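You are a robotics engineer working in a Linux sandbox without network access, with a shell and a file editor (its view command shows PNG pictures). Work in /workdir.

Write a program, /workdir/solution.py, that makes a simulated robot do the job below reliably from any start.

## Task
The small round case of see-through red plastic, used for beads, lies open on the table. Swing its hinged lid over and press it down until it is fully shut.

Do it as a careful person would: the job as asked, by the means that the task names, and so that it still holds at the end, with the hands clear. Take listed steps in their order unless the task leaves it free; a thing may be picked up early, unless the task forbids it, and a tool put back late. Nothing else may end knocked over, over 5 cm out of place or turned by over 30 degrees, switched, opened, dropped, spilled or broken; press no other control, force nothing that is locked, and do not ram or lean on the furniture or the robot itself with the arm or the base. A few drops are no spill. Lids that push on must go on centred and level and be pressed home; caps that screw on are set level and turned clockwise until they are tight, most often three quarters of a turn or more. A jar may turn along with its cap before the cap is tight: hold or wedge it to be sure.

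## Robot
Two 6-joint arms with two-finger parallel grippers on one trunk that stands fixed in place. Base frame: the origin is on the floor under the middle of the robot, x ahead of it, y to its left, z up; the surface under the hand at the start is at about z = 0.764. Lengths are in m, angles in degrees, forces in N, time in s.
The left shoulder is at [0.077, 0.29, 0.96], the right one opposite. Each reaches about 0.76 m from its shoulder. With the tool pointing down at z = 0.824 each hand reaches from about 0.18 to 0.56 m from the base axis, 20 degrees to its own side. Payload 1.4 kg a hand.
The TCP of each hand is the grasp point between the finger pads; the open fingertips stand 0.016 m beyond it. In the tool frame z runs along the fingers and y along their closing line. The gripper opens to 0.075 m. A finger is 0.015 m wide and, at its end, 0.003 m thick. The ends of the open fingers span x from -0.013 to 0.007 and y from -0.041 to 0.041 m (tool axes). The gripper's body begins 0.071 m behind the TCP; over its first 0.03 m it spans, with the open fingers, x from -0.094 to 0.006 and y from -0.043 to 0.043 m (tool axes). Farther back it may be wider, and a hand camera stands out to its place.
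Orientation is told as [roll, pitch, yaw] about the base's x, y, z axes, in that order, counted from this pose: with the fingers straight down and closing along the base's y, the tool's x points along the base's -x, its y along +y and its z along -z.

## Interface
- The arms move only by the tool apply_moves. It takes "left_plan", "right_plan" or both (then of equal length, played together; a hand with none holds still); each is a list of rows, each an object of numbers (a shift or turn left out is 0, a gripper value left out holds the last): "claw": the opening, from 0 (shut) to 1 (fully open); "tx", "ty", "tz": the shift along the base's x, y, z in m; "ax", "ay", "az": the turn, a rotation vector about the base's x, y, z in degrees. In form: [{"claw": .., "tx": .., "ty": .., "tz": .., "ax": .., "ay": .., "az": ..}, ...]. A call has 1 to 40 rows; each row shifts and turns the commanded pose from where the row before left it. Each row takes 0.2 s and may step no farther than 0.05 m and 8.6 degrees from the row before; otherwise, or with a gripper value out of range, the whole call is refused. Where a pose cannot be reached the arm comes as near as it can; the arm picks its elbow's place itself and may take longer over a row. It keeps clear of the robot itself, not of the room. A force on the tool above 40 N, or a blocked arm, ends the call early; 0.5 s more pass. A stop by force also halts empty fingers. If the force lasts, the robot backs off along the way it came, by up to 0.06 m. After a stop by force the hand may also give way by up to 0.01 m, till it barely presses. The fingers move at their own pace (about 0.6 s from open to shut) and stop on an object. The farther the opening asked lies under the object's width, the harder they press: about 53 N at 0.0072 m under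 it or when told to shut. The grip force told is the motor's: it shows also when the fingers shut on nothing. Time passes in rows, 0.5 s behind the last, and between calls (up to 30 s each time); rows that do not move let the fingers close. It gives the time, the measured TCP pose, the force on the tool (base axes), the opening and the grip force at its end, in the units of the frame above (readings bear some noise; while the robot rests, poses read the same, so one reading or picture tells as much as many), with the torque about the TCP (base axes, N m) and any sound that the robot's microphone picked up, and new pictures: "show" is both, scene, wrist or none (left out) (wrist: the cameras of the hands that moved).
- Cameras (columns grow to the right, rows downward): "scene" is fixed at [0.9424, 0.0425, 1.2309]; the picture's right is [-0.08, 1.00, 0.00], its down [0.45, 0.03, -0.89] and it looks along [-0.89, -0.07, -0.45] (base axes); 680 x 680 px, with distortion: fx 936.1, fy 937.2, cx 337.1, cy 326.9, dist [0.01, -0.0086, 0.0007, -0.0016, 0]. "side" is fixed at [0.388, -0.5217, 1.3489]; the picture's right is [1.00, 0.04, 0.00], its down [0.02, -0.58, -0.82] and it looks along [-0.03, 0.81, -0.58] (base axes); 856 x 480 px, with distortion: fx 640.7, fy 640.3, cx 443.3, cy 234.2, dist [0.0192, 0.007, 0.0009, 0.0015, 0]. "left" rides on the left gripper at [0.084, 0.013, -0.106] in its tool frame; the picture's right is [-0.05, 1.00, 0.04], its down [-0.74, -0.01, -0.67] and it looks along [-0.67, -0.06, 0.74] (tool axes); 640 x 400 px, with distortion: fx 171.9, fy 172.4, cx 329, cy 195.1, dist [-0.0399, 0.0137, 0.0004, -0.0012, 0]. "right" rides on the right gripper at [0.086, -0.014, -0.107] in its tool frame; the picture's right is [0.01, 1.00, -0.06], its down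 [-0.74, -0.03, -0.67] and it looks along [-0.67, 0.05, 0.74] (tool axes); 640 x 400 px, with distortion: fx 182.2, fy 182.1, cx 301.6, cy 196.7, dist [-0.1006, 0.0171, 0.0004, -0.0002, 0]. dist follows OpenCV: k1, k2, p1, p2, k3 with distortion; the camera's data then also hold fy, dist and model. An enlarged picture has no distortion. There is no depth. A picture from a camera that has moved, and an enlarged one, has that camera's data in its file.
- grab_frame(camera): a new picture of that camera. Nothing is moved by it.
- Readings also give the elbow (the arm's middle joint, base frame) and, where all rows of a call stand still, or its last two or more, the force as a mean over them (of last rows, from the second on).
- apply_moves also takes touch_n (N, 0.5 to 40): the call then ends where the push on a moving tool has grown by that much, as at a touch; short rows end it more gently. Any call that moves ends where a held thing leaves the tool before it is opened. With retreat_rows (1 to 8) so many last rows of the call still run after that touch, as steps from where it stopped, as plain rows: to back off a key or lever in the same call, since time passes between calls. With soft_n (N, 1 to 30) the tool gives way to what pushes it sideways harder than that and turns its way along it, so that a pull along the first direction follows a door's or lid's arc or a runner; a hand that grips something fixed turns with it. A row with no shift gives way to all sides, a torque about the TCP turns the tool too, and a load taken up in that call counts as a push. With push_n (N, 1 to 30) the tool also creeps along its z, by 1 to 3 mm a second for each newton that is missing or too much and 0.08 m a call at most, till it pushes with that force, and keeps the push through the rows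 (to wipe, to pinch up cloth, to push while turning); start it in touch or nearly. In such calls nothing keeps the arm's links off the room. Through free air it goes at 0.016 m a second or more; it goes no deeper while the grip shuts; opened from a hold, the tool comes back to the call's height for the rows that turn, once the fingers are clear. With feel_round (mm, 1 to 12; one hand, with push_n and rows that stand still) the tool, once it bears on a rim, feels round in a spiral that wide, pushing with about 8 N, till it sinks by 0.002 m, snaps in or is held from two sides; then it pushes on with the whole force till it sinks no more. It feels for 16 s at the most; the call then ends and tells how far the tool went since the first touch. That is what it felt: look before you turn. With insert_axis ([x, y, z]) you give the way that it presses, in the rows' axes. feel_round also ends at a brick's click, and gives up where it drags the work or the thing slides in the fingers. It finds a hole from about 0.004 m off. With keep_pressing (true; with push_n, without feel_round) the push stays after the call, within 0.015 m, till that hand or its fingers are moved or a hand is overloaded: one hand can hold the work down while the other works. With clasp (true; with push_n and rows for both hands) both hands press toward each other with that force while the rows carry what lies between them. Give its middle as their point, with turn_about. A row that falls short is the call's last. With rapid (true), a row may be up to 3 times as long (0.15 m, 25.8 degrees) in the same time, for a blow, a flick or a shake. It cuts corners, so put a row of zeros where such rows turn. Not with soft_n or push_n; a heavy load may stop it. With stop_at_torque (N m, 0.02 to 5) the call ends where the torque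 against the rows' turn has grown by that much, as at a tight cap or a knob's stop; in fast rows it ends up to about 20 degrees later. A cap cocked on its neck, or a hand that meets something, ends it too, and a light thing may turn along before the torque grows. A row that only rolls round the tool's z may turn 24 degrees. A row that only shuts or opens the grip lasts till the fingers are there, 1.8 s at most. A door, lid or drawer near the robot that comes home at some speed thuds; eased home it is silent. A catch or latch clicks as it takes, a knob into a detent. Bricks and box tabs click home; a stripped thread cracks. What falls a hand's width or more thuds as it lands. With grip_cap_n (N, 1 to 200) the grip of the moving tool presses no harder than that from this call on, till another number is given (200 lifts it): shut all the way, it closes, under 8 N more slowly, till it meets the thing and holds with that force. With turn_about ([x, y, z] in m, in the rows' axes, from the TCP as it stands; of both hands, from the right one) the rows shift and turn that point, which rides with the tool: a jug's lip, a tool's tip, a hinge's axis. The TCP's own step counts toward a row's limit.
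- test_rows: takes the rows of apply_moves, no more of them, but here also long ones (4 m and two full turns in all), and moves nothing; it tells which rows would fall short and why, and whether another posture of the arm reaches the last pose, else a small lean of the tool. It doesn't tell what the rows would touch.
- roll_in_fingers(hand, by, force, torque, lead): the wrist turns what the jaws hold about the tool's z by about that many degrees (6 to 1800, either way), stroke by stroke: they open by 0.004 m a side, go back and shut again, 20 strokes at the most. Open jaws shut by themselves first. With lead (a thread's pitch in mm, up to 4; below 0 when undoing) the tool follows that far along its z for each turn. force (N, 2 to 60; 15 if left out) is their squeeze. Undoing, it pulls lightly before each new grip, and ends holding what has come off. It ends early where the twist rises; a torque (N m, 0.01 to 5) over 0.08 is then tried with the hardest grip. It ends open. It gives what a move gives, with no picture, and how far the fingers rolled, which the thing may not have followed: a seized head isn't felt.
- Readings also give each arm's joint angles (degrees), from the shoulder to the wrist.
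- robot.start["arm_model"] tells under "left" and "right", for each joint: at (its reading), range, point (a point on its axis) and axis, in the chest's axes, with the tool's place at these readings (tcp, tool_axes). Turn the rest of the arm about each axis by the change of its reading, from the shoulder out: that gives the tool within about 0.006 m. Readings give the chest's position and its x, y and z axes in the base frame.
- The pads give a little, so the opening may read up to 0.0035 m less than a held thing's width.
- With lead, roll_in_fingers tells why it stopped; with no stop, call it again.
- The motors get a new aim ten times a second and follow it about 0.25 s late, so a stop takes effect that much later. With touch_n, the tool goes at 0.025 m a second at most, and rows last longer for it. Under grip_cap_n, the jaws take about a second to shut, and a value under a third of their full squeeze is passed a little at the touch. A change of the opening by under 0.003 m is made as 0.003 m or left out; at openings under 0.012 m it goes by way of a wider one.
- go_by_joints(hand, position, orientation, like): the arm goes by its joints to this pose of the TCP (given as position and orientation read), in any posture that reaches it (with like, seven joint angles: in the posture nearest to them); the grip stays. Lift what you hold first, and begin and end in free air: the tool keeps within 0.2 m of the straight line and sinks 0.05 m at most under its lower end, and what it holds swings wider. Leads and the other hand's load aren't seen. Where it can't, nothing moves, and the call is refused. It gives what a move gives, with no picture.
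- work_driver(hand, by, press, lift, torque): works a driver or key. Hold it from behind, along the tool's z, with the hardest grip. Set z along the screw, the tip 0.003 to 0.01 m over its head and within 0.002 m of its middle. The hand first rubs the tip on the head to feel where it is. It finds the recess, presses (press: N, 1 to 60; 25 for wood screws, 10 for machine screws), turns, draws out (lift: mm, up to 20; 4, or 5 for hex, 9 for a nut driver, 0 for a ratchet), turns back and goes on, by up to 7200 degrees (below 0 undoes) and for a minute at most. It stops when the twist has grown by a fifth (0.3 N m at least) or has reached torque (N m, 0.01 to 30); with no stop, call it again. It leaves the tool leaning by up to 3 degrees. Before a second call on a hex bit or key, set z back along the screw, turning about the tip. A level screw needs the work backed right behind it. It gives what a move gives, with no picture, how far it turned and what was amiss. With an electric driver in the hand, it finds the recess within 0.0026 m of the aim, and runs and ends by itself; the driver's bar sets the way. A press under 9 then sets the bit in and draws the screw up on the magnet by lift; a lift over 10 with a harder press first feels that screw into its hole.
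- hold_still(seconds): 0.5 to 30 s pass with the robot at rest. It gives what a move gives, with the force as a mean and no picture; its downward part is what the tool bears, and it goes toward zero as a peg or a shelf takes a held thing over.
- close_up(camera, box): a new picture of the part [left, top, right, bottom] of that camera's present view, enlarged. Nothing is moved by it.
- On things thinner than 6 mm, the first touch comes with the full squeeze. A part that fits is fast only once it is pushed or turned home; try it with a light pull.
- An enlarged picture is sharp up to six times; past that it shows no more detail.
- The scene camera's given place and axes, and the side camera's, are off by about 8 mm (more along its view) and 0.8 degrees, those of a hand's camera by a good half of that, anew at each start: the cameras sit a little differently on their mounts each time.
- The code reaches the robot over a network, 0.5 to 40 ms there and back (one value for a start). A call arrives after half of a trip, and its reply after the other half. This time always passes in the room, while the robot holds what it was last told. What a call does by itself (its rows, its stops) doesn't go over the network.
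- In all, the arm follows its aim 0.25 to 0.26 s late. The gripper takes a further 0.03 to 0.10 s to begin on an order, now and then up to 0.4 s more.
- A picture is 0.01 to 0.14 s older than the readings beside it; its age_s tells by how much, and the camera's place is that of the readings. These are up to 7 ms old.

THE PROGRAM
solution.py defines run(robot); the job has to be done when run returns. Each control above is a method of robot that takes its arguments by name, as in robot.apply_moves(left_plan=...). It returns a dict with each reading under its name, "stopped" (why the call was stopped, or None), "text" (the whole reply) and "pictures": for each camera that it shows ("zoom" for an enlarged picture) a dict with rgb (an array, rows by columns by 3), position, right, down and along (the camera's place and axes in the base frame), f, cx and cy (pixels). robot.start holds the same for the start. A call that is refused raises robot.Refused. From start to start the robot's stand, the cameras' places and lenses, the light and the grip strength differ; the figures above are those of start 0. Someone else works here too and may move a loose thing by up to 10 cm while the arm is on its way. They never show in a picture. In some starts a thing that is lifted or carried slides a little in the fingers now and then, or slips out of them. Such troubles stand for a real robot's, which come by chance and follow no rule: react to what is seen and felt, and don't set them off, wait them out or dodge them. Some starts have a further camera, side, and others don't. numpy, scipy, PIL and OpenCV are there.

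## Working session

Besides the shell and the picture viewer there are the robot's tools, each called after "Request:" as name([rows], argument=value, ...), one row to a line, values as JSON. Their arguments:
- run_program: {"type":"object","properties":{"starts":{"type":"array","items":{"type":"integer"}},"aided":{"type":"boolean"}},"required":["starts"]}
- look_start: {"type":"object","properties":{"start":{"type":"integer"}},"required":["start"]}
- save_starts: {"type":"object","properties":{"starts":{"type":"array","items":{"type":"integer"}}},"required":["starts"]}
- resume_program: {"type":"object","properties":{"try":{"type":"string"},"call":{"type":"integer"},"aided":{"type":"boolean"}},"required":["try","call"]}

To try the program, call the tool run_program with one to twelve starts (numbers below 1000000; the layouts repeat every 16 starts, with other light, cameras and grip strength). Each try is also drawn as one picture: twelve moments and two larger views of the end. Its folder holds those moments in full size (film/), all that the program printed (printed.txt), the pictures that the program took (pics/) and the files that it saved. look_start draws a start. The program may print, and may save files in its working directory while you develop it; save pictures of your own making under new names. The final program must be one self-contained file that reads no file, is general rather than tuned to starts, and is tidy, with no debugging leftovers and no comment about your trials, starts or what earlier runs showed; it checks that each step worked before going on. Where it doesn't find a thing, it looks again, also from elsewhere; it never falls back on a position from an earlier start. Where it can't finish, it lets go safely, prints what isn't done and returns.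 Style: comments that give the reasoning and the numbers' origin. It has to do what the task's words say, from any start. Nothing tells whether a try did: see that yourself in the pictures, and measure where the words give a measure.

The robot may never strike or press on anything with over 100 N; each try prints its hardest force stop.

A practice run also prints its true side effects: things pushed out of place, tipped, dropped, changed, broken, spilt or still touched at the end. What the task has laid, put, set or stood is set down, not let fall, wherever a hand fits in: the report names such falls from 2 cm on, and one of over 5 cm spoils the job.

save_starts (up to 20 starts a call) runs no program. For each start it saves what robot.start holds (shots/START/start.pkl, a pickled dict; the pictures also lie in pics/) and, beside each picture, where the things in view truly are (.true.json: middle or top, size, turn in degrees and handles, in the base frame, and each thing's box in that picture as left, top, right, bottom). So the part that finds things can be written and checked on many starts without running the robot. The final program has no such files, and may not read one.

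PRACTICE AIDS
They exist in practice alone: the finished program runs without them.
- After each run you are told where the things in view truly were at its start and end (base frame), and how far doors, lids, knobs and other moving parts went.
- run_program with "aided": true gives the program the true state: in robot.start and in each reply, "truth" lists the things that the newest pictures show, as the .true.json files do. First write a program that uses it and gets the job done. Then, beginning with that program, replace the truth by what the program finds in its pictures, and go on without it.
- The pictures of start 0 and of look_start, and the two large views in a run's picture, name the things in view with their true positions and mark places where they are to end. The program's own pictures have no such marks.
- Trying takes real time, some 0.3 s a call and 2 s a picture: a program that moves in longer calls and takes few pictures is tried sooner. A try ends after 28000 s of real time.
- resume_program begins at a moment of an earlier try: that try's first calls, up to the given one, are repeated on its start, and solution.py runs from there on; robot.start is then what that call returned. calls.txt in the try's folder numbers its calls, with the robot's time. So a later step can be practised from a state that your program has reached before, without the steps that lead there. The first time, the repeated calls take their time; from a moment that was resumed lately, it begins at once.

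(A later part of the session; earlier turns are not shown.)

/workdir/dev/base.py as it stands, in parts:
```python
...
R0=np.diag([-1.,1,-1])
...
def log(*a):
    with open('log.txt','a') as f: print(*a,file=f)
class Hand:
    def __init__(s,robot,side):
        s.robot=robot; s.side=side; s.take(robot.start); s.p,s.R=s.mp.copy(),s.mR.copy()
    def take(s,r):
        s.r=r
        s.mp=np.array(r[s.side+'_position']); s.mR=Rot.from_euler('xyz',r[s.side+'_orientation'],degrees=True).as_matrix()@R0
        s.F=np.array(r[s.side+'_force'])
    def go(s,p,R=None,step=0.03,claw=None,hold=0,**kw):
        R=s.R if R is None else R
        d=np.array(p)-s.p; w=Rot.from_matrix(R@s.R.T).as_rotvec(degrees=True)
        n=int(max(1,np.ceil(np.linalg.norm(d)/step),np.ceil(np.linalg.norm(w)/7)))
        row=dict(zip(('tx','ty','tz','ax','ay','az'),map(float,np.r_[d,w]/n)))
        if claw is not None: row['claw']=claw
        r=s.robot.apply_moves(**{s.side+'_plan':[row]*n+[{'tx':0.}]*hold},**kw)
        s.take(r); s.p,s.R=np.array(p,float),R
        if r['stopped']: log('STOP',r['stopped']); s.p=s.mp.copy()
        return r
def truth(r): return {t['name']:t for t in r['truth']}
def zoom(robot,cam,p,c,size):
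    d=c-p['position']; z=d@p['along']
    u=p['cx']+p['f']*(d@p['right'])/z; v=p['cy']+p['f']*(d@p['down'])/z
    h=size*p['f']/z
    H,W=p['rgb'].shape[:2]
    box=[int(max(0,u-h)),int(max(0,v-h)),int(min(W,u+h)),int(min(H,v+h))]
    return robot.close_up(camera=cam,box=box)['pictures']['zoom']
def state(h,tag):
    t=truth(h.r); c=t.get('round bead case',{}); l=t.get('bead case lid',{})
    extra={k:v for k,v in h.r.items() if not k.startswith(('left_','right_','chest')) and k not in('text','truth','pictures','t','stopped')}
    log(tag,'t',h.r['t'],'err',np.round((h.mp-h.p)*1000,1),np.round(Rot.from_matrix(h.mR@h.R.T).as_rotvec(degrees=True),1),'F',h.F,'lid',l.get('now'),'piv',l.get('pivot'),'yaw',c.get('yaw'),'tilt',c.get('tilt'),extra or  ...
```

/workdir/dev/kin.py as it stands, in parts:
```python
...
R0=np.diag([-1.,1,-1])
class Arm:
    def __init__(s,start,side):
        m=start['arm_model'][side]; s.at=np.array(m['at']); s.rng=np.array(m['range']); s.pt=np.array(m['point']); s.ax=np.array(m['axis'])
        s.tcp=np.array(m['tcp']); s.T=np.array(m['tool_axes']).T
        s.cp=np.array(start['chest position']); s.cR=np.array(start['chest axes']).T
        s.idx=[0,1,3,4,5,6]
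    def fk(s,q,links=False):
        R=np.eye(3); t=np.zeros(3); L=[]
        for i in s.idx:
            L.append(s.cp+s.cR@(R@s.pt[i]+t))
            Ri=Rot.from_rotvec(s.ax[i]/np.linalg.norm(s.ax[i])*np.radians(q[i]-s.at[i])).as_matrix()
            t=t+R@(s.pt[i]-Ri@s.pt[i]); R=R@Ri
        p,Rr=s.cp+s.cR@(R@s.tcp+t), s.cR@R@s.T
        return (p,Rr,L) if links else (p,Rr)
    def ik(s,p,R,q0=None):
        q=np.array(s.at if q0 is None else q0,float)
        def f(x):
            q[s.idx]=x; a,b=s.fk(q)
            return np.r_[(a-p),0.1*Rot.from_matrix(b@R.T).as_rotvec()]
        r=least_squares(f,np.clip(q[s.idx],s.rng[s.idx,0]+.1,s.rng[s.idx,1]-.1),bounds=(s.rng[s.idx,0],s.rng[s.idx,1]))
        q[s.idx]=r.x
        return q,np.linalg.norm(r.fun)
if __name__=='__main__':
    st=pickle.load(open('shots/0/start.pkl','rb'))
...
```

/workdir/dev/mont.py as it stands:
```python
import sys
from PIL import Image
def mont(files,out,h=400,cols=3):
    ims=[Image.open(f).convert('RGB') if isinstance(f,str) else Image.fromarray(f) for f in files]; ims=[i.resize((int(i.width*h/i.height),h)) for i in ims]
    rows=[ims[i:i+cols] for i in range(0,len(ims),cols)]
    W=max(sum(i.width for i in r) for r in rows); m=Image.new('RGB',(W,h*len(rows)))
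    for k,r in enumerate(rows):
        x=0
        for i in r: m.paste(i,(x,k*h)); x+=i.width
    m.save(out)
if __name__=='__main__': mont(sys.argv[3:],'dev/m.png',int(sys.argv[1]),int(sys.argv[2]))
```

View /workdir/dev/m.png

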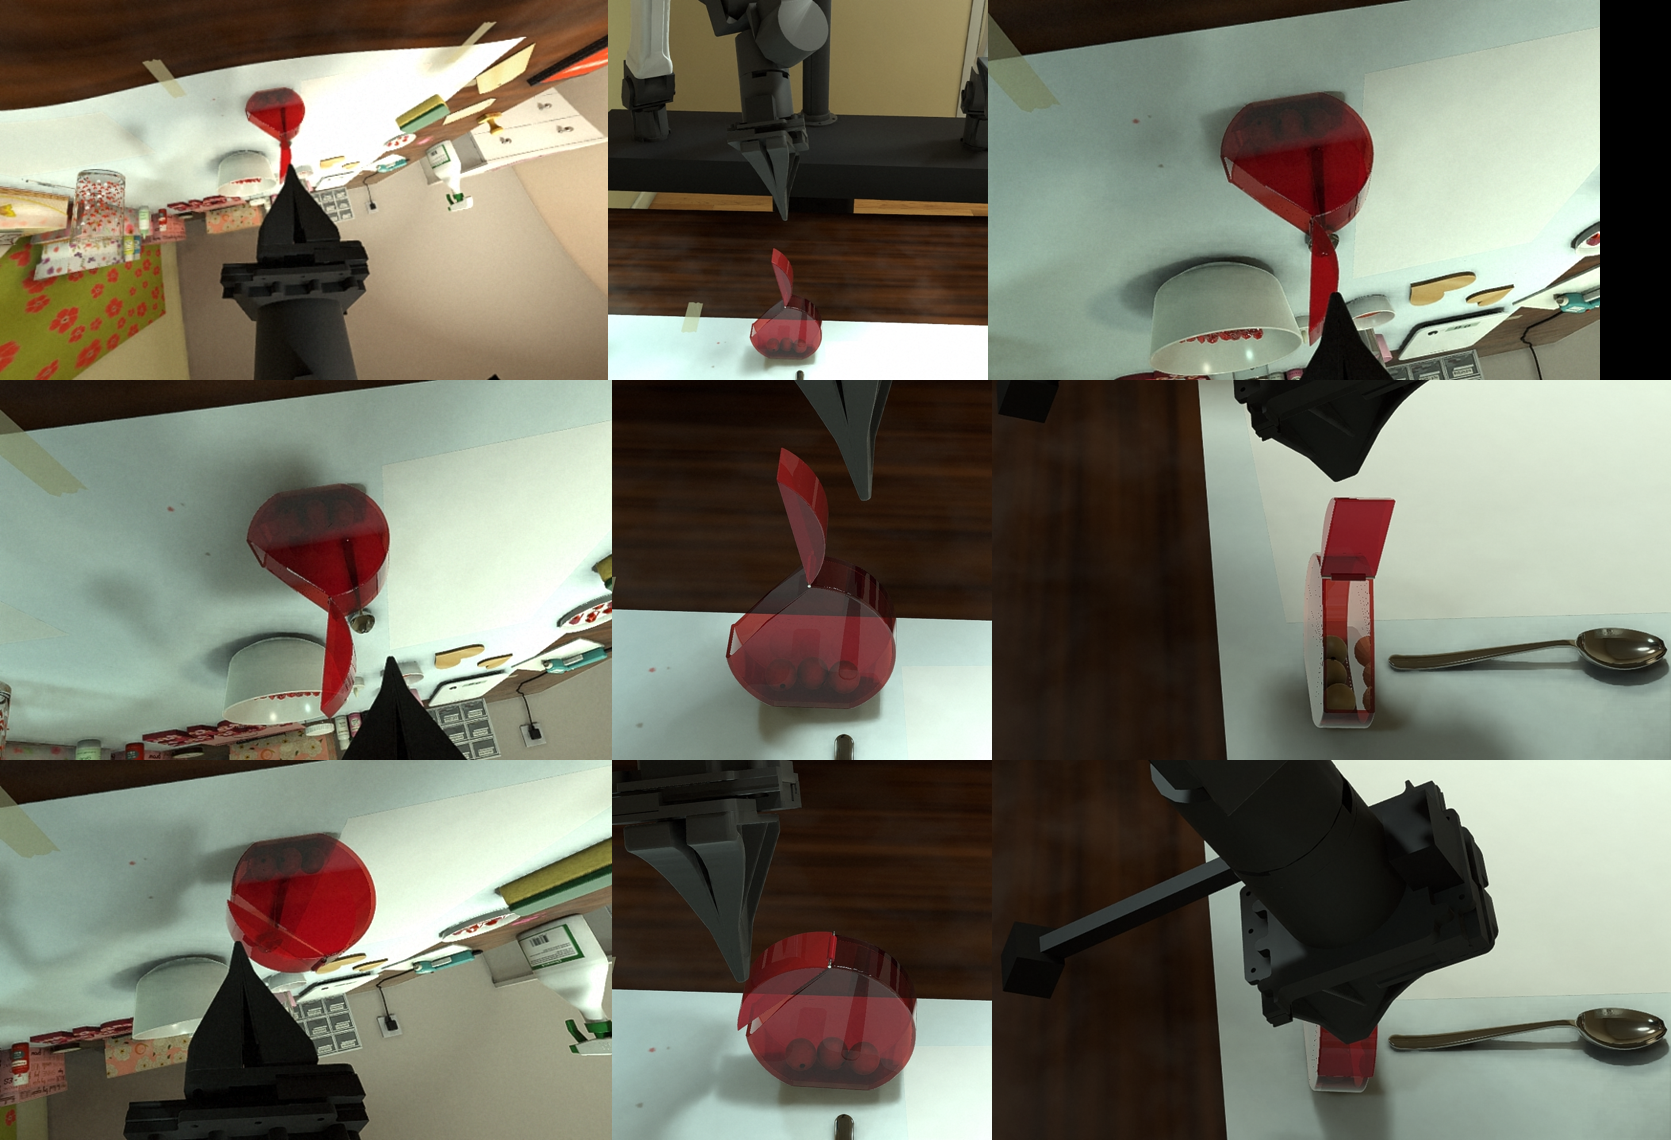

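```bash
cd /workdir; cat dev/base.py > solution.py; cat >> solution.py <<'EOF'
def run(robot):
    L=Hand(robot,'left'); h=Hand(robot,'right')
    L.go([0.27,0.28,1.0])
    t=truth(L.r); piv=np.array(t['bead case lid']['pivot'])
    R=Rot.from_euler('yx',[-35,10],degrees=True).as_matrix()@R0
    r=h.go(piv+[-0.07,0.0,0.08],R,claw=0); state(h,'look')
    t=truth(h.r); piv=np.array(t['bead case lid']['pivot']); a=-np.array(t['bead case lid']['axis']); a/=np.linalg.norm(a); up=np.array([0,0,1.]); u=np.cross(a,up)
    tip=R@np.array([0,0,0.016])
    def to(uu,zz,**kw): return h.go(piv+u*uu+up*zz-tip,**kw)
    to(-0.03,0.085); r=to(-0.03,0.04); state(h,'behind')
    for uu,zz in [(0.015,0.038),(0.025,0.02),(0.018,0.005)]:
        r=to(uu,zz,step=0.005); state(h,(uu,zz))
    for zz in np.arange(-0.004,-0.045,-0.003):
        r=to(0.016,zz,step=0.005); state(h,round(zz,3))
        if r['stopped'] or h.F[2]>25: break
    r=h.go(h.p,show='both')
    zoom(robot,'right',r['pictures']['right'],piv,0.09); zoom(robot,'scene',r['pictures']['scene'],piv,0.09)
    to(0.016,0.05,step=0.01); state(h,'up')
EOF
sed -i "s/not k.startswith(('left_','right_','chest'))/not k.startswith(('left_','right_','chest')) and 'allow' not in k/" solution.py dev/base.py
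```

```text
(no output)
```

Request:
run_program(starts=[0,5,7], aided=true)

```text
start 0: the program ran to its end; ended at 25 s after 25 calls; force stops 0; side effects: none; picture: runs/004_start0/film.png
truly, at the start (base frame, m): bead case lid middle [0.488, -0.01, 0.873], turned to 125.0 degrees (shut 0.0, open 130.0); round bead case middle [0.488, -0.008, 0.802], turned -88.0 degrees; wooden bead middle [0.489, -0.024, 0.774], turned -78.0 degrees; wooden bead middle [0.487, -0.008, 0.774], turned -78.0 degrees; wooden bead middle [0.488, 0.007, 0.774], turned -80.0 degrees; white paper sheet middle [0.598, 0.155, 0.764], its own corners [[0.45, 0.251, 0.764], [0.468, 0.036, 0.764], [0.746, 0.059, 0.764], [0.728, 0.274, 0.764]], 100% lying open; white paper strip middle [0.52, -0.383, 0.764], its own corners [[0.463, -0.243, 0.764], [0.452, -0.518, 0.764], [0.577, -0.523, 0.764], [0.588, -0.248, 0.764]], 100% lying open; teaspoon middle [0.588, 0.014, 0.771], turned 4.0 degrees; sponge middle [0.578, 0.335, 0.78]; plywood gift tag middle [0.486, 0.448, 0.765], turned -121.0 degrees; gem bowl middle [0.694, -0.089, 0.803], turned -113.0 degrees
truly, at the end (base frame, m): bead case lid middle [0.492, -0.013, 0.824], turned to 4.2 degrees (shut 0.0, open 130.0); round bead case middle [0.489, 0.013, 0.802], turned -84.0 degrees; wooden bead middle [0.493, -0.002, 0.774], turned -99.0 degrees; wooden bead middle [0.487, 0.013, 0.774], turned -91.0 degrees; wooden bead middle [0.49, 0.029, 0.774], turned -111.0 degrees; teaspoon middle [0.588, 0.014, 0.771], turned 4.0 degrees; gem bowl middle [0.694, -0.089, 0.803], turned -113.0 degrees; white paper sheet middle [0.598, 0.155, 0.764], its own corners [[0.45, 0.251, 0.764], [0.468, 0.036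, 0.764], [0.746, 0.059, 0.764], [0.728, 0.274, 0.764]], 100% lying open; plywood gift tag middle [0.486, 0.448, 0.765], turned -121.0 degrees; white paper strip middle [0.52, -0.383, 0.764], its own corners [[0.463, -0.243, 0.764], [0.452, -0.518, 0.764], [0.577, -0.523, 0.764], [0.588, -0.248, 0.764]], 100% lying open; sponge middle [0.578, 0.335, 0.78]; paint dish middle [0.839, 0.086, 0.777], turned -68.0 degrees; LED tea light middle [0.86, -0.004, 0.781], turned -84.0 degrees; heart print vase middle [0.637, -0.413, 0.836], turned -130.0 degrees; large wooden heart middle [0.819, 0.178, 0.767], turned -34.0 degrees
truly, parts that move: bead case lid turns from 0 (shut) to 130 (open) degrees: 125 at the start, 4 to 125 on the way, 4.2 at the end

start 5: the program ran to its end; ended at 26 s after 25 calls; force stops 0; side effects: none; picture: runs/004_start5/film.png
truly, at the start (base frame, m): bead case lid middle [0.517, -0.011, 0.863], turned to 125.0 degrees (shut 0.0, open 130.0); round bead case middle [0.517, -0.01, 0.792], turned -90.0 degrees; wooden bead middle [0.517, -0.026, 0.764], turned -80.0 degrees; teaspoon middle [0.622, -0.01, 0.76], turned -8.0 degrees; white paper strip middle [0.538, -0.385, 0.753], its own corners [[0.485, -0.243, 0.753], [0.466, -0.518, 0.753], [0.591, -0.526, 0.753], [0.609, -0.252, 0.753]], 100% lying open; white paper sheet middle [0.631, 0.15, 0.753], its own corners [[0.486, 0.251, 0.753], [0.498, 0.035, 0.753], [0.777, 0.05, 0.753], [0.765, 0.266, 0.753]], 100% lying open; gem bowl middle [0.718, -0.121, 0.793], turned -36.0 degrees
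truly, at the end (base frame, m): bead case lid middle [0.52, -0.021, 0.814], turned to 4.2 degrees (shut 0.0, open 130.0); round bead case middle [0.518, 0.005, 0.792], turned -84.0 degrees; wooden bead middle [0.521, -0.01, 0.764], turned -90.0 degrees; teaspoon middle [0.622, -0.01, 0.76], turned -8.0 degrees; gem bowl middle [0.718, -0.121, 0.793], turned -36.0 degrees; white paper sheet middle [0.631, 0.15, 0.753], its own corners [[0.486, 0.251, 0.753], [0.498, 0.035, 0.753], [0.777, 0.05, 0.753], [0.765, 0.266, 0.753]], 100% lying open; LED tea light middle [0.846, -0.057, 0.771], turned -87.0 degrees; white paper strip middle [0.538, -0.385, 0.753], its own corners [[0.485, -0.243, 0.753], [0.466, -0.518, 0.753], [0.591, -0.526, 0.753], [0.609, -0.252, 0.753]], 100% lying open; paint dish middle [0.884, 0.02, 0.767], turned -111.0 degrees; sponge middle [0.615, 0.323, 0.77]; heart print vase middle [0.733, -0.371, 0.826], turned -126.0 degrees; LED tea light middle [0.895, -0.112, 0.771], turned -48.0 degrees; plywood gift tag middle [0.582, 0.45, 0.755], turned -95.0 degrees
truly, parts that move: bead case lid turns from 0 (shut) to 130 (open) degrees: 125 at the start, 4.1 to 125 on the way, 4.2 at the end

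start 7: the program ran to its end; ended at 26 s after 25 calls; force stops 0; side effects: none; picture: runs/004_start7/film.png
truly, at the start (base frame, m): bead case lid middle [0.52, -0.041, 0.866], turned to 125.0 degrees (shut 0.0, open 130.0); round bead case middle [0.52, -0.04, 0.795], turned -95.0 degrees; white paper strip middle [0.509, -0.416, 0.757], its own corners [[0.469, -0.27, 0.757], [0.426, -0.542, 0.757], [0.549, -0.561, 0.757], [0.592, -0.29, 0.757]], 100% lying open; teaspoon middle [0.622, -0.029, 0.764], turned -3.0 degrees
truly, at the end (base frame, m): bead case lid middle [0.524, -0.061, 0.817], turned to 4.2 degrees (shut 0.0, open 130.0); round bead case middle [0.525, -0.035, 0.795], turned -92.0 degrees; wooden bead middle [0.526, -0.05, 0.767], turned -102.0 degrees; teaspoon middle [0.622, -0.029, 0.764], turned -3.0 degrees; gem bowl middle [0.735, -0.108, 0.796], turned -95.0 degrees; white paper sheet middle [0.649, 0.11, 0.757], its own corners [[0.513, 0.222, 0.757], [0.506, 0.006, 0.757], [0.785, -0.003, 0.757], [0.791, 0.213, 0.757]], 100% lying open; white paper strip middle [0.509, -0.416, 0.757], its own corners [[0.469, -0.27, 0.757], [0.426, -0.542, 0.757], [0.549, -0.561, 0.757], [0.592, -0.29, 0.757]], 100% lying open; paint dish middle [0.87, 0.014, 0.77], turned -130.0 degrees; plywood gift tag middle [0.558, 0.414, 0.758], turned -142.0 degrees; sponge middle [0.604, 0.315, 0.773]; heart print vase middle [0.738, -0.434, 0.829], turned -81.0 degrees
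truly, parts that move: bead case lid turns from 0 (shut) to 130 (open) degrees: 125 at the start, 4 to 125 on the way, 4.2 at the end
```

```bash
cd /workdir; for d in $(ls -d runs/004*); do echo $d; cat $d/log.txt; done
```

```text
runs/004_start0
look t 3.7 err [ 0.6 -0.8  6.1] [ 0.4 -0.4 -0.1] F [1.6 1.4 2.9] lid 125.0 piv [0.488, -0.008, 0.842] yaw -88.0 tilt 0 
behind t 5.8 err [0.7 1.5 7.3] [ 0.4 -0.7 -0.4] F [3.7 3.9 2.3] lid 125.0 piv [0.488, -0.008, 0.842] yaw -88.0 tilt 0 
(0.015, 0.038) t 8.3 err [-1.4  0.7 -6.2] [-0.5  0.6 -0.3] F [4.9 3.6 1.7] lid 65.5 piv [0.488, -0.008, 0.842] yaw -88.0 tilt 0 
(0.025, 0.02) t 9.8 err [-1.5  0.5 -3.4] [-0.4  0.4 -0.3] F [3.1 3.  0.2] lid 30.8 piv [0.488, -0.008, 0.842] yaw -88.0 tilt 0 
(0.018, 0.005) t 11.2 err [ 1.9 -1.   7. ] [ 0.2 -0.5 -0.2] F [ 0.1 -0.4  2. ] lid 14.6 piv [0.488, -0.008, 0.842] yaw -88.0 tilt 0 
-0.004 t 12.1 err [ 1.9 -0.6  8.7] [ 0.4 -0.7  0. ] F [-0.6 -1.1  2.3] lid 4.2 piv [0.489, -0.008, 0.842] yaw -88.0 tilt 0 
-0.007 t 12.8 err [ 3.5 -0.1 11.6] [ 0.6 -1.1 -0.1] F [-1.5 -1.3  3.7] lid 4.2 piv [0.49, -0.008, 0.842] yaw -88.0 tilt 1 
-0.01 t 13.6 err [ 5.4  1.2 15. ] [ 0.8 -1.6 -0. ] F [ 0.4 -0.6  4.5] lid 4.1 piv [0.492, -0.006, 0.842] yaw -87.0 tilt 2 
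-0.013 t 14.3 err [ 7.3  1.7 17.9] [ 0.9 -2.1 -0.2] F [ 0.  -0.4  4.1] lid 4.1 piv [0.495, -0.006, 0.842] yaw -87.0 tilt 4 
-0.016 t 15.0 err [ 9.9  2.1 21. ] [ 1.1 -2.9 -0.4] F [-1.1 -0.9  5.4] lid 4.0 piv [0.498, -0.006, 0.842] yaw -87.0 tilt 6 
-0.019 t 15.8 err [12.4  2.7 23.5] [ 1.4 -3.4 -0.5] F [ 0.5 -0.2  5.1] lid 4.0 piv [0.497, -0.005, 0.842] yaw -87.0 tilt 5 
-0.022 t 16.5 err [14.1  3.5 25.6] [ 1.6 -4.  -0.6] F [ 0.1 -0.5  4.5] lid 4.0 piv [0.497, -0.004, 0.842] yaw -87.0 tilt 5 
-0.025 t 17.2 err [16.   4.  26.9] [ 1.8 -4.3 -0.7] F [-0.1 -0.1  5.1] lid 4.0 piv [0.493, -0.001, 0.842] yaw -86.0 tilt 1 
-0.028 t 18.0 err [ 9.5  0.5 13.8] [ 0.7 -2.5 -0.6] F [0.5 0.2 2.2] lid 4.2 piv [0.49, 0.01, 0.842] yaw -82.0 tilt 0 
-0.031 t 18.7 err [ 6.  -1.3  8.8] [ 0.2 -1.5 -0.5] F [3.2 0.9 0.9] lid 4.2 piv [0.489, 0.012, 0.842] yaw -84.0 tilt 0 
-0.034 t 19.4 err [ 3.9 -2.3  7.4] [-0.1 -1.  -0.4] F [-0.6 -2.1  2. ] lid 4.2 piv [0.489, 0.012, 0.842] yaw -84.0 tilt 0 
-0.037 t 20.2 err [ 3.8 -2.4  7.7] [-0.1 -0.9 -0.4] F [1.2 0.  1.3] lid 4.2 piv [0.489, 0.012, 0.842] yaw -84.0 tilt 0 
-0.04 t 20.9 err [ 3.8 -2.3  7.9] [-0.1 -0.8 -0.4] F [-0.6  0.3  2.4] lid 4.2 piv [0.489, 0.012, 0.842] yaw -84.0 tilt 0 
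-0.043 t 21.6 err [ 3.6 -1.6  7.9] [-0.1 -0.8 -0.4] F [ 0.9 -0.8  2.7] lid 4.1 piv [0.489, 0.013, 0.842] yaw -84.0 tilt 0 
up t 25.0 err [-1.1 -3.9 -8.8] [-0.9  0.5 -0.2] F [ 3.2  1.8 -1.4] lid 4.2 piv [0.489, 0.013, 0.842] yaw -84.0 tilt 0 
runs/004_start5
look t 4.1 err [0.6 0.1 6.4] [ 0.4 -0.2  0.3] F [-3.2 -3.6  0.8] lid 125.0 piv [0.517, -0.01, 0.831] yaw -90.0 tilt 0 
behind t 6.4 err [0.7 2.5 7.7] [ 0.5 -0.7 -0.1] F [2.7 3.6 1.2] lid 125.0 piv [0.517, -0.01, 0.831] yaw -90.0 tilt 0 
(0.015, 0.038) t 8.9 err [-0.7  1.4 -6.8] [-0.6  0.8 -0.3] F [ 4.4  3.6 -0.3] lid 50.0 piv [0.517, -0.01, 0.831] yaw -90.0 tilt 0 
(0.025, 0.02) t 10.4 err [-0.3  1.4 -4.3] [-0.5  0.5 -0.2] F [5.4 5.2 0.2] lid 23.1 piv [0.517, -0.01, 0.831] yaw -90.0 tilt 0 
(0.018, 0.005) t 11.8 err [ 2.3 -0.4  7.7] [ 0.1 -0.5 -0. ] F [-0.5 -0.1  3.2] lid 16.6 piv [0.517, -0.01, 0.831] yaw -90.0 tilt 0 
-0.004 t 12.7 err [ 4.  -0.5 10.1] [ 0.3 -0.7 -0. ] F [-2.7 -1.7  2.7] lid 4.2 piv [0.518, -0.009, 0.831] yaw -89.0 tilt 0 
-0.007 t 13.4 err [ 5.6  0.3 13.2] [ 0.5 -1.3 -0. ] F [-0.6 -1.   3.5] lid 4.2 piv [0.519, -0.009, 0.832] yaw -89.0 tilt 1 
-0.01 t 14.2 err [ 7.   1.1 15.9] [ 0.7 -1.6 -0.1] F [-1.9 -1.9  4.4] lid 4.1 piv [0.521, -0.008, 0.832] yaw -88.0 tilt 2 
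-0.013 t 14.9 err [ 9.   1.4 19.1] [ 0.8 -2.2 -0.3] F [-0.1 -1.1  3.5] lid 4.1 piv [0.524, -0.008, 0.832] yaw -88.0 tilt 4 
-0.016 t 15.7 err [10.8  1.7 21.4] [ 0.9 -2.8 -0.4] F [ 0.4 -1.5  5.2] lid 4.1 piv [0.523, -0.007, 0.832] yaw -88.0 tilt 4 
-0.019 t 16.4 err [12.4  1.9 23.2] [ 0.9 -3.2 -0.5] F [ 0.1 -1.   3.6] lid 4.1 piv [0.522, -0.006, 0.832] yaw -88.0 tilt 3 
-0.022 t 17.1 err [ 9.4  0.1 10.9] [ 0.2 -1.9 -0.4] F [ 1.9 -0.2  2.7] lid 4.2 piv [0.518, 0.004, 0.831] yaw -83.0 tilt 0 
-0.025 t 17.9 err [ 7.2 -1.1  9.8] [-0.1 -1.4 -0.5] F [ 1.6 -0.7  2.2] lid 4.2 piv [0.518, 0.004, 0.831] yaw -84.0 tilt 0 
-0.028 t 18.6 err [ 5.2 -2.   8.4] [-0.3 -1.  -0.5] F [-0.7 -0.9  2.2] lid 4.2 piv [0.518, 0.004, 0.831] yaw -84.0 tilt 0 
-0.031 t 19.3 err [ 4.7 -2.6  7.6] [-0.4 -0.9 -0.5] F [-1.9 -1.7  1.7] lid 4.2 piv [0.518, 0.004, 0.831] yaw -84.0 tilt 0 
-0.034 t 20.1 err [ 4.8 -2.2  7.9] [-0.4 -0.9 -0.5] F [ 0.4 -0.8  1.7] lid 4.2 piv [0.518, 0.005, 0.831] yaw -84.0 tilt 0 
-0.037 t 20.8 err [ 5.  -2.   8.6] [-0.4 -0.9 -0.5] F [ 0.  -0.2  2.1] lid 4.2 piv [0.518, 0.005, 0.831] yaw -84.0 tilt 0 
-0.04 t 21.5 err [ 4.6 -2.2  8.4] [-0.3 -0.9 -0.4] F [ 1.6 -0.8  1.9] lid 4.2 piv [0.518, 0.005, 0.831] yaw -84.0 tilt 0 
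-0.043 t 22.3 err [ 5.  -1.9  8.6] [-0.3 -0.9 -0.4] F [-0.7 -0.2  1.9] lid 4.2 piv [0.518, 0.005, 0.831] yaw -84.0 tilt 0 
up t 25.6 err [  0.3  -4.  -10.9] [-1.1  0.6 -0.2] F [ 0.3 -1.6 -2.9] lid 4.2 piv [0.518, 0.005, 0.831] yaw -84.0 tilt 0 
runs/004_start7
look t 4.3 err [ 0.4 -1.5  5.6] [0.1 0.1 0.3] F [-3.6 -3.3 -0.2] lid 125.0 piv [0.52, -0.04, 0.835] yaw -95.0 tilt 0 
behind t 6.5 err [1.2 1.  8.1] [ 0.2 -0.5 -0.3] F [2.8 3.6 2.4] lid 125.0 piv [0.52, -0.04, 0.835] yaw -95.0 tilt 0 
(0.015, 0.038) t 9.0 err [-1.5  0.6 -6.3] [-0.5  0.9 -0.2] F [ 4.8  2.9 -0.4] lid 85.4 piv [0.52, -0.04, 0.835] yaw -95.0 tilt 0 
(0.025, 0.02) t 10.6 err [-1.7  0.4 -3.8] [-0.5  0.7 -0.2] F [2.6 1.5 1.6] lid 47.6 piv [0.52, -0.04, 0.835] yaw -95.0 tilt 0 
(0.018, 0.005) t 11.9 err [ 0.2 -1.7  6.3] [ 0.1 -0.4  0. ] F [-2.  -1.9  1. ] lid 35.0 piv [0.52, -0.04, 0.835] yaw -95.0 tilt 0 
-0.004 t 12.8 err [ 0.7 -1.5  7.3] [ 0.1 -0.4  0.1] F [ 0.5 -0.3  1.1] lid 16.1 piv [0.52, -0.04, 0.835] yaw -95.0 tilt 0 
-0.007 t 13.6 err [ 0.4 -1.1  6.5] [ 0.1 -0.4  0.2] F [-0.6 -0.2  1.9] lid 8.9 piv [0.52, -0.04, 0.835] yaw -95.0 tilt 0 
-0.01 t 14.3 err [ 1.3 -1.   8. ] [ 0.1 -0.5  0.2] F [ 0.2 -0.5  2.4] lid 4.2 piv [0.521, -0.04, 0.835] yaw -95.0 tilt 0 
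-0.013 t 15.1 err [ 2.3 -0.5 10.8] [ 0.3 -0.8  0.2] F [ 1.  -0.5  2.7] lid 4.2 piv [0.522, -0.039, 0.835] yaw -95.0 tilt 1 
-0.016 t 15.8 err [ 3.4  0.2 13.4] [ 0.5 -1.3  0.2] F [ 0.2 -1.7  3.4] lid 4.2 piv [0.523, -0.039, 0.835] yaw -94.0 tilt 1 
-0.019 t 16.5 err [ 5.6  1.3 16.6] [ 0.7 -1.8  0.1] F [-1.6 -1.6  3.5] lid 4.1 piv [0.526, -0.038, 0.835] yaw -94.0 tilt 3 
-0.022 t 17.3 err [ 8.   1.8 19.6] [ 0.9 -2.2  0.1] F [-1.4 -1.8  4.4] lid 4.1 piv [0.528, -0.037, 0.835] yaw -93.0 tilt 3 
-0.025 t 18.0 err [10.9  2.9 22.7] [ 1.2 -3.  -0. ] F [2.2 0.2 5. ] lid 4.0 piv [0.531, -0.036, 0.835] yaw -92.0 tilt 5 
-0.028 t 18.8 err [13.   2.9 25.5] [ 1.3 -3.6 -0.2] F [-2.1 -1.4  6.2] lid 4.0 piv [0.533, -0.036, 0.835] yaw -92.0 tilt 6 
-0.031 t 19.5 err [15.2  3.6 28.1] [ 1.4 -4.3 -0.4] F [-0.9 -0.7  5.9] lid 4.0 piv [0.534, -0.036, 0.835] yaw -92.0 tilt 7 
-0.034 t 20.2 err [17.7  3.5 30.7] [ 1.7 -4.9 -0.5] F [-0.5 -0.5  5.5] lid 4.0 piv [0.533, -0.035, 0.835] yaw -92.0 tilt 6 
-0.037 t 21.0 err [21.   4.1 32.9] [ 1.7 -5.6 -0.8] F [-1.1 -2.   5.7] lid 4.0 piv [0.532, -0.035, 0.835] yaw -92.0 tilt 5 
-0.04 t 21.7 err [23.7  4.4 35.3] [ 2.  -6.3 -0.9] F [-1.7 -1.7  6.3] lid 4.0 piv [0.531, -0.035, 0.835] yaw -92.0 tilt 4 
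-0.043 t 22.4 err [27.   5.6 38.3] [ 2.2 -7.  -1.1] F [ 0.2 -1.8  6.6] lid 4.0 piv [0.532, -0.035, 0.835] yaw -92.0 tilt 5 
up t 25.9 err [-0.7 -4.5 -9.5] [-0.9  0.7 -0.2] F [-0.2  0.1 -2.8] lid 4.2 piv [0.524, -0.035, 0.835] yaw -92.0 tilt 0 
```

```bash
cd /workdir; python3 - <<'EOF'
b=open('dev/base.py').read()
k=open('dev/kin.py').read().split("if __name__")[0]
if 'class Arm' not in b:
    b=k+b
    b=b.replace("s.take(r); s.p,s.R=np.array(p,float),R","s.take(r); s.p,s.R=np.array(p,float),R\n        REC.append((s.side,s.p.copy(),s.R.copy(),{k:v for k,v in r.items() if k!='pictures'})); pickle.dump(REC,open('rec.pkl','wb'))")
    b=b.replace("class Hand:","REC=[]\nclass Hand:")
    b=b.replace("'tilt',c.get('tilt'),","'tilt',c.get('tilt'),'gap',h.r[h.side+'_finger_gap'],h.r[h.side+'_finger_force'],")
    open('dev/base.py','w').write(b)
EOF
cat dev/base.py > solution.py; cat >> solution.py <<'EOF'
K=np.array([80,80,80,10,10,10.])
def loaded(arm,p,R,F,q0):
    q,e=arm.ik(p,R,q0)
    J=np.zeros((3,6))
    pp,RR=arm.fk(q); t0=pp+RR[:,2]*0.016
    for k,i in enumerate(arm.idx):
        qq=q.copy(); qq[i]+=0.01; a,b=arm.fk(qq); J[:,k]=(a+b[:,2]*0.016-t0)/np.radians(0.01)
    q[arm.idx]+=np.degrees(J.T@F/K)
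    return arm.fk(q)
def run(robot):
    L=Hand(robot,'left'); h=Hand(robot,'right'); arm=Arm(robot.start,'right')
    L.go([0.27,0.28,1.0])
    t=truth(L.r); piv=np.array(t['bead case lid']['pivot'])
    a=-np.array(t['bead case lid']['axis']); a/=np.linalg.norm(a); up=np.array([0,0,1.]); u=np.cross(a,up)
    R=Rot.from_euler('yz',[-35,np.degrees(np.arctan2(a[1],a[0]))],degrees=True).as_matrix()@R0
    r=h.go(piv+[-0.07,0.0,0.08],R,claw=0); state(h,'look')
    tip=R@np.array([0,0,0.016])
    def to(uu,zz,**kw): return h.go(piv+u*uu+up*zz-tip,R,**kw)
    to(-0.03,0.085); r=to(-0.03,0.04); state(h,'behind')
    for uu,zz in [(0.015,0.038),(0.025,0.02),(0.018,0.005),(0.016,-0.012),(0.016,0.025)]:
        r=to(uu,zz,step=0.005); state(h,(uu,zz))
    to(0.0,0.02,claw=1,hold=3); state(h,'open')
    to(0.0,-0.02,step=0.005); state(h,'down')
    for i in range(8):
        to(0,-0.023-0.003*i); state(h,i)
        if h.mp[2]-h.p[2]>0.011: break
    p=h.mp.copy()
    for f in (3,6):
        a,b=loaded(arm,p,R,np.array([0,0,-f]),h.r['right_joint angles'])
        r=h.go(a,b,step=0.005,show='both'); state(h,f'F{f}'); log('  moved',(h.mp-p)*1000)
    zoom(robot,'right',r['pictures']['right'],piv,0.09); zoom(robot,'scene',r['pictures']['scene'],piv,0.09)
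    for g in (5,10,15,20,30,45):
        r=h.go(h.p,claw=0.8,grip_cap_n=g,hold=4); state(h,f'g{g}'); log('  moved',(h.mp-p)*1000)
        if truth(r)['bead case lid']['now']<1: break
    log(r['text'])
    r=h.go(h.p,show='both')
    zoom(robot,'right',r['pictures']['right'],piv,0.09); zoom(robot,'scene',r['pictures']['scene'],piv,0.09)
    h.go(p,R,step=0.005); state(h,'unload')
    h.go(p,R,claw=1,hold=2); state(h,'open')
    to(0.0,0.05,step=0.01); state(h,'up')
EOF
```

```text
(no output)
```

Request:
run_program(starts=[0,7], aided=true)

```text
start 0: the program ran to its end; ended at 36 s after 27 calls; force stops 0; side effects: none; picture: runs/005_start0/film.png
truly, at the start (base frame, m): bead case lid middle [0.488, -0.01, 0.873], turned to 125.0 degrees (shut 0.0, open 130.0); round bead case middle [0.488, -0.008, 0.802], turned -88.0 degrees; wooden bead middle [0.489, -0.024, 0.774], turned -78.0 degrees; wooden bead middle [0.487, -0.008, 0.774], turned -78.0 degrees; wooden bead middle [0.488, 0.007, 0.774], turned -80.0 degrees; white paper sheet middle [0.598, 0.155, 0.764], its own corners [[0.45, 0.251, 0.764], [0.468, 0.036, 0.764], [0.746, 0.059, 0.764], [0.728, 0.274, 0.764]], 100% lying open; white paper strip middle [0.52, -0.383, 0.764], its own corners [[0.463, -0.243, 0.764], [0.452, -0.518, 0.764], [0.577, -0.523, 0.764], [0.588, -0.248, 0.764]], 100% lying open; teaspoon middle [0.588, 0.014, 0.771], turned 4.0 degrees; sponge middle [0.578, 0.335, 0.78]; plywood gift tag middle [0.486, 0.448, 0.765], turned -121.0 degrees; gem bowl middle [0.694, -0.089, 0.803], turned -113.0 degrees
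truly, at the end (base frame, m): bead case lid middle [0.49, -0.034, 0.822], turned to -0.0 degrees (shut 0.0, open 130.0); round bead case middle [0.489, -0.009, 0.802], turned -90.0 degrees; wooden bead middle [0.487, -0.009, 0.774], turned -76.0 degrees; wooden bead middle [0.49, -0.024, 0.774], turned -82.0 degrees; wooden bead middle [0.49, 0.007, 0.774], turned -92.0 degrees; teaspoon middle [0.588, 0.014, 0.771], turned 4.0 degrees; white paper sheet middle [0.598, 0.155, 0.764], its own corners [[0.45, 0.251, 0.764], [0.468, 0.036, 0.764], [0.746, 0.059, 0.764], [0.728, 0.274, 0.764]], 100% lying open; gem bowl middle [0.694, -0.089, 0.803], turned -113.0 degrees; plywood gift tag middle [0.486, 0.448, 0.765], turned -121.0 degrees; sponge middle [0.578, 0.335, 0.78]; white paper strip middle [0.52, -0.383, 0.764], its own corners [[0.463, -0.243, 0.764], [0.452, -0.518, 0.764], [0.577, -0.523, 0.764], [0.588, -0.248, 0.764]], 100% lying open; paint dish middle [0.839, 0.086, 0.777], turned -68.0 degrees; LED tea light middle [0.86, -0.004, 0.781], turned -84.0 degrees; large wooden heart middle [0.819, 0.178, 0.767], turned -34.0 degrees; heart print vase middle [0.637, -0.413, 0.836], turned -130.0 degrees
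truly, parts that move: bead case lid turns from 0 (shut) to 130 (open) degrees: 125 at the start, -0 to 125 on the way, -0 at the end

start 7: the program ran to its end; ended at 39 s after 30 calls; force stops 0; side effects: none; picture: runs/005_start7/film.png
truly, at the start (base frame, m): bead case lid middle [0.52, -0.041, 0.866], turned to 125.0 degrees (shut 0.0, open 130.0); round bead case middle [0.52, -0.04, 0.795], turned -95.0 degrees; white paper strip middle [0.509, -0.416, 0.757], its own corners [[0.469, -0.27, 0.757], [0.426, -0.542, 0.757], [0.549, -0.561, 0.757], [0.592, -0.29, 0.757]], 100% lying open; teaspoon middle [0.622, -0.029, 0.764], turned -3.0 degrees
truly, at the end (base frame, m): bead case lid middle [0.527, -0.061, 0.815], turned to -0.0 degrees (shut 0.0, open 130.0); round bead case middle [0.533, -0.037, 0.795], turned -105.0 degrees; teaspoon middle [0.622, -0.029, 0.764], turned -3.0 degrees; white paper sheet middle [0.649, 0.11, 0.757], its own corners [[0.513, 0.222, 0.757], [0.506, 0.006, 0.757], [0.785, -0.003, 0.757], [0.791, 0.213, 0.757]], 100% lying open; gem bowl middle [0.735, -0.108, 0.796], turned -95.0 degrees; paint dish middle [0.87, 0.014, 0.77], turned -130.0 degrees; sponge middle [0.604, 0.315, 0.773]; white paper strip middle [0.509, -0.416, 0.757], its own corners [[0.469, -0.27, 0.757], [0.426, -0.542, 0.757], [0.549, -0.561, 0.757], [0.592, -0.29, 0.757]], 100% lying open; plywood gift tag middle [0.558, 0.414, 0.758], turned -142.0 degrees; large wooden heart middle [0.888, 0.129, 0.759], turned -90.0 degrees
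truly, parts that move: bead case lid turns from 0 (shut) to 130 (open) degrees: 125 at the start, -0 to 125 on the way, -0 at the end
```

```bash
cd /workdir; for d in $(ls -d runs/005*); do echo $d; tail -n +6 $d/log.txt | grep -v '^left\|^chest'; done; python3 dev/mont.py 330 4 runs/005_start0/pics/*zoom.png runs/005_start7/pics/*zoom.png
```

```text
runs/005_start0
(0.016, -0.012) t 12.5 err [ 4.5 -0.5 10.5] [ 0.4 -1.1 -0.1] F [0.8 0.2 2.5] lid 4.2 piv [0.488, 0.0, 0.842] yaw -88.0 tilt 0 gap 0.0 41.0 
(0.016, 0.025) t 14.6 err [ -1.3  -4.6 -10.6] [-1.   0.8  0. ] F [ 0.8  0.6 -2.8] lid 4.2 piv [0.488, 0.0, 0.842] yaw -88.0 tilt 0 gap 0.0 40.6 
open t 15.9 err [0.5 0.3 6.1] [ 0.8 -0.8  0.4] F [-1.6 -1.7  0.8] lid 4.2 piv [0.488, 0.0, 0.842] yaw -88.0 tilt 0 gap 0.0748 0.0 
down t 18.3 err [ 4.5  4.7 13.2] [ 1.4 -1.3  0.2] F [-0.4  0.2  2.5] lid 4.2 piv [0.489, -0.006, 0.842] yaw -87.0 tilt 0 gap 0.0748 0.2 
0 t 19.0 err [ 5.5  5.7 14.6] [ 1.7 -1.6  0.2] F [0.1 0.  2.2] lid 4.2 piv [0.489, -0.006, 0.842] yaw -87.0 tilt 0 gap 0.0748 0.1 
F3 t 20.0 err [ 8.   8.2 13.9] [ 2.6 -2.8 -0. ] F [-6.1 -6.6  1.5] lid 4.2 piv [0.487, -0.007, 0.842] yaw -87.0 tilt 1 gap 0.0748 0.0 
  moved [-2.6  1.9 -1.7]
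F6 t 21.3 err [17.5 14.8 26.6] [ 4.2 -5.2 -0.3] F [3.6 3.1 5.3] lid 3.9 piv [0.488, -0.007, 0.842] yaw -86.0 tilt 0 gap 0.0748 1.2 
  moved [-4.2  1.8 -3.7]
g5 t 23.1 err [17.9 13.9 26.4] [ 4.  -5.1 -0.3] F [-2.1 -1.9  4.6] lid 3.6 piv [0.488, -0.008, 0.842] yaw -86.0 tilt 0 gap 0.0739 4.9 
  moved [-3.8  0.9 -3.9]
g10 t 24.7 err [17.9 13.7 26.3] [ 4.  -5.1 -0.2] F [-2.4 -1.4  4.2] lid 3.5 piv [0.488, -0.008, 0.842] yaw -86.0 tilt 0 gap 0.0737 9.1 
  moved [-3.8  0.7 -4. ]
g15 t 26.2 err [17.6 14.4 26.4] [ 4.  -5.1 -0.2] F [0.5 1.  4.6] lid 3.2 piv [0.488, -0.008, 0.842] yaw -86.0 tilt 0 gap 0.0733 13.9 
  moved [-4.1  1.4 -3.9]
g20 t 27.7 err [17.5 13.9 26.8] [ 3.9 -5.  -0.3] F [-2.1 -1.9  5.7] lid 2.9 piv [0.488, -0.009, 0.842] yaw -86.0 tilt 1 gap 0.0724 16.2 
  moved [-4.2  0.9 -3.5]
g30 t 29.8 err [19.1 11.6 33.8] [ 2.8 -5.8 -0.3] F [0.2 1.1 7.3] lid -0.0 piv [0.489, -0.018, 0.843] yaw -87.0 tilt 7 gap 0.062 17.8 {'heard': 'click'}
  moved [-2.6 -1.4  3.5]
t: 29.8
right_position: [0.4817, -0.004, 0.8502]
right_orientation: [-0.7, -34.9, 2.3]
right_force: [0.2, 1.1, 7.3]
right_mean force: [-0.14, 0.56, 7.07]
right_moment: [-0.22, 0.04, -0.03]
right_finger_gap: 0.062
right_finger_force: 17.8
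right_joint angles: [39.2, 41.1, 0.0, 81.7, 28.4, 110.7, 31.7]
right_elbow: [0.2099, -0.178, 1.1591]
right joints allow a turn about the tool's z of: [80.0, -150.0]
heard: click
STOP stopped in row 8 (right hand): the held thing left the tool; the commanded pose is now the measured one
unload t 33.5 err [0. 0. 0.] [ 0.  -1.1  0.1] F [0.4 0.5 0.3] lid -0.0 piv [0.489, -0.009, 0.842] yaw -90.0 tilt 0 gap 0.0598 0.0 {'stopped in row 8 (right hand)': 'the held thing left the tool; the commanded pose is now the measured one'}
open t 34.6 err [0.8 0.3 2.9] [ 0.2 -1.2  0.2] F [1.7 1.1 1.5] lid -0.0 piv [0.489, -0.009, 0.842] yaw -90.0 tilt 0 gap 0.0748 0.0 
up t 36.4 err [ -2.3  -1.3 -11.1] [-0.6 -0.2  0.2] F [-0.4 -1.7 -2.9] lid -0.0 piv [0.489, -0.009, 0.842] yaw -90.0 tilt 0 gap 0.0748 0.0 
runs/005_start7
(0.016, -0.012) t 13.1 err [ 1.8 -2.2 11. ] [ 0.2 -0.8 -0.2] F [-1.4 -1.8  2.8] lid 4.2 piv [0.521, -0.04, 0.835] yaw -95.0 tilt 1 gap 0.0 43.1 
(0.016, 0.025) t 15.3 err [ -2.7  -3.9 -10.7] [-0.8  0.8 -0.1] F [ 0.1 -0.1 -2.8] lid 4.2 piv [0.521, -0.04, 0.835] yaw -95.0 tilt 0 gap 0.0 43.5 
open t 16.6 err [ 0.4 -1.6  3.8] [ 0.5 -0.4  0.2] F [ 0.2 -0.3 -1.4] lid 4.2 piv [0.521, -0.04, 0.835] yaw -95.0 tilt 0 gap 0.0748 0.1 
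down t 18.9 err [ 1.2 -0.4  6.6] [ 0.4 -0.3  0.3] F [-1.2 -1.2  2.5] lid 4.2 piv [0.521, -0.04, 0.835] yaw -95.0 tilt 0 gap 0.0748 0.1 
0 t 19.7 err [ 0.9 -0.3  6.8] [ 0.5 -0.3  0.2] F [-1.  0.  2.] lid 4.2 piv [0.521, -0.04, 0.835] yaw -95.0 tilt 0 gap 0.0748 0.1 
1 t 20.4 err [ 0.9 -0.5  8. ] [ 0.3 -0.3  0.2] F [-4.6 -4.   2.1] lid 4.2 piv [0.521, -0.04, 0.835] yaw -95.0 tilt 0 gap 0.0749 0.3 
2 t 21.2 err [ 1.7 -1.  10.4] [ 0.3 -0.5  0.1] F [-0.7 -1.5  2.2] lid 4.2 piv [0.521, -0.039, 0.835] yaw -94.0 tilt 0 gap 0.0749 0.4 
3 t 21.9 err [ 3.2 -0.2 13.3] [ 0.4 -0.9  0. ] F [-0.1  0.1  3.4] lid 4.0 piv [0.523, -0.039, 0.835] yaw -94.0 tilt 1 gap 0.0749 0.2 
F3 t 23.3 err [ 9.4  5.6 15.1] [ 1.6 -3.3 -0.2] F [-6.2 -4.9  1.8] lid 4.1 piv [0.521, -0.039, 0.835] yaw -94.0 tilt 1 gap 0.075 0.9 
  moved [-2.   0.1 -0.5]
F6 t 24.6 err [21.  10.6 29.1] [ 2.9 -6.  -0.5] F [-6.  -2.6  3.9] lid 4.0 piv [0.52, -0.039, 0.835] yaw -94.0 tilt 1 gap 0.075 1.2 
  moved [-2.3 -0.6 -1.3]
g5 t 26.3 err [21.7 10.  29.5] [ 2.9 -6.  -0.6] F [-2.5 -1.9  6.2] lid 3.6 piv [0.521, -0.039, 0.835] yaw -94.0 tilt 0 gap 0.0735 4.7 
  moved [-1.6 -1.2 -0.9]
g10 t 27.8 err [21.8  9.9 29.5] [ 2.9 -6.  -0.7] F [-0.2  0.9  6.3] lid 3.4 piv [0.521, -0.039, 0.835] yaw -94.0 tilt 0 gap 0.0732 9.6 
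  moved [-1.5 -1.3 -0.9]
g15 t 29.4 err [21.5 10.8 29.9] [ 2.8 -6.  -0.6] F [-2.  -1.1  6. ] lid 3.3 piv [0.521, -0.039, 0.835] yaw -94.0 tilt 0 gap 0.0725 13.4 
  moved [-1.8 -0.4 -0.5]
g20 t 30.9 err [21.9 10.5 29.9] [ 3.  -6.1 -0.6] F [1.4 2.1 7.4] lid 2.8 piv [0.521, -0.039, 0.835] yaw -94.0 tilt 0 gap 0.072 19.7 
  moved [-1.4 -0.7 -0.5]
g30 t 32.4 err [23.  10.5 34.8] [ 3.  -6.2 -0.6] F [-0.1 -0.6  7.4] lid -0.0 piv [0.521, -0.039, 0.835] yaw -94.0 tilt 0 gap 0.0622 16.6 {'heard': 'click'}
  moved [-0.3 -0.7  4.4]
t: 32.4
right_position: [0.5138, -0.0402, 0.8338]
right_orientation: [0.3, -35.0, -4.8]
right_force: [-0.1, -0.6, 7.4]
right_mean force: [-1.0, -0.59, 7.49]
right_moment: [0.08, -0.04, 0.0]
right_finger_gap: 0.0622
right_finger_force: 16.6
right_joint angles: [33.8, 43.9, 0.0, 80.8, 26.4, 110.7, 33.0]
right_elbow: [0.2289, -0.1871, 1.1501]
right joints allow a turn about the tool's z of: [80.0, -150.0]
heard: click
STOP stopped in row 8 (right hand): the held thing left the tool; the commanded pose is now the measured one
unload t 36.3 err [0. 0. 0.] [ 0.8 -2.2 -0. ] F [-0.8  0.8  0. ] lid -0.0 piv [0.532, -0.036, 0.835] yaw -103.0 tilt 0 gap 0.0603 0.1 {'stopped in row 8 (right hand)': 'the held thing left the tool; the commanded pose is now the measured one'}
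open t 37.5 err [-1.5 -2.4 -4.7] [ 0.5 -1.5  0. ] F [3.5 2.8 0. ] lid -0.0 piv [0.533, -0.037, 0.835] yaw -105.0 tilt 0 gap 0.075 0.0 
up t 39.4 err [ -0.9  -2.7 -10.7] [ 0.2 -1.   0.1] F [ 0.4 -0.8 -1.8] lid -0.0 piv [0.533, -0.037, 0.835] yaw -105.0 tilt 0 gap 0.075 0.1 
```

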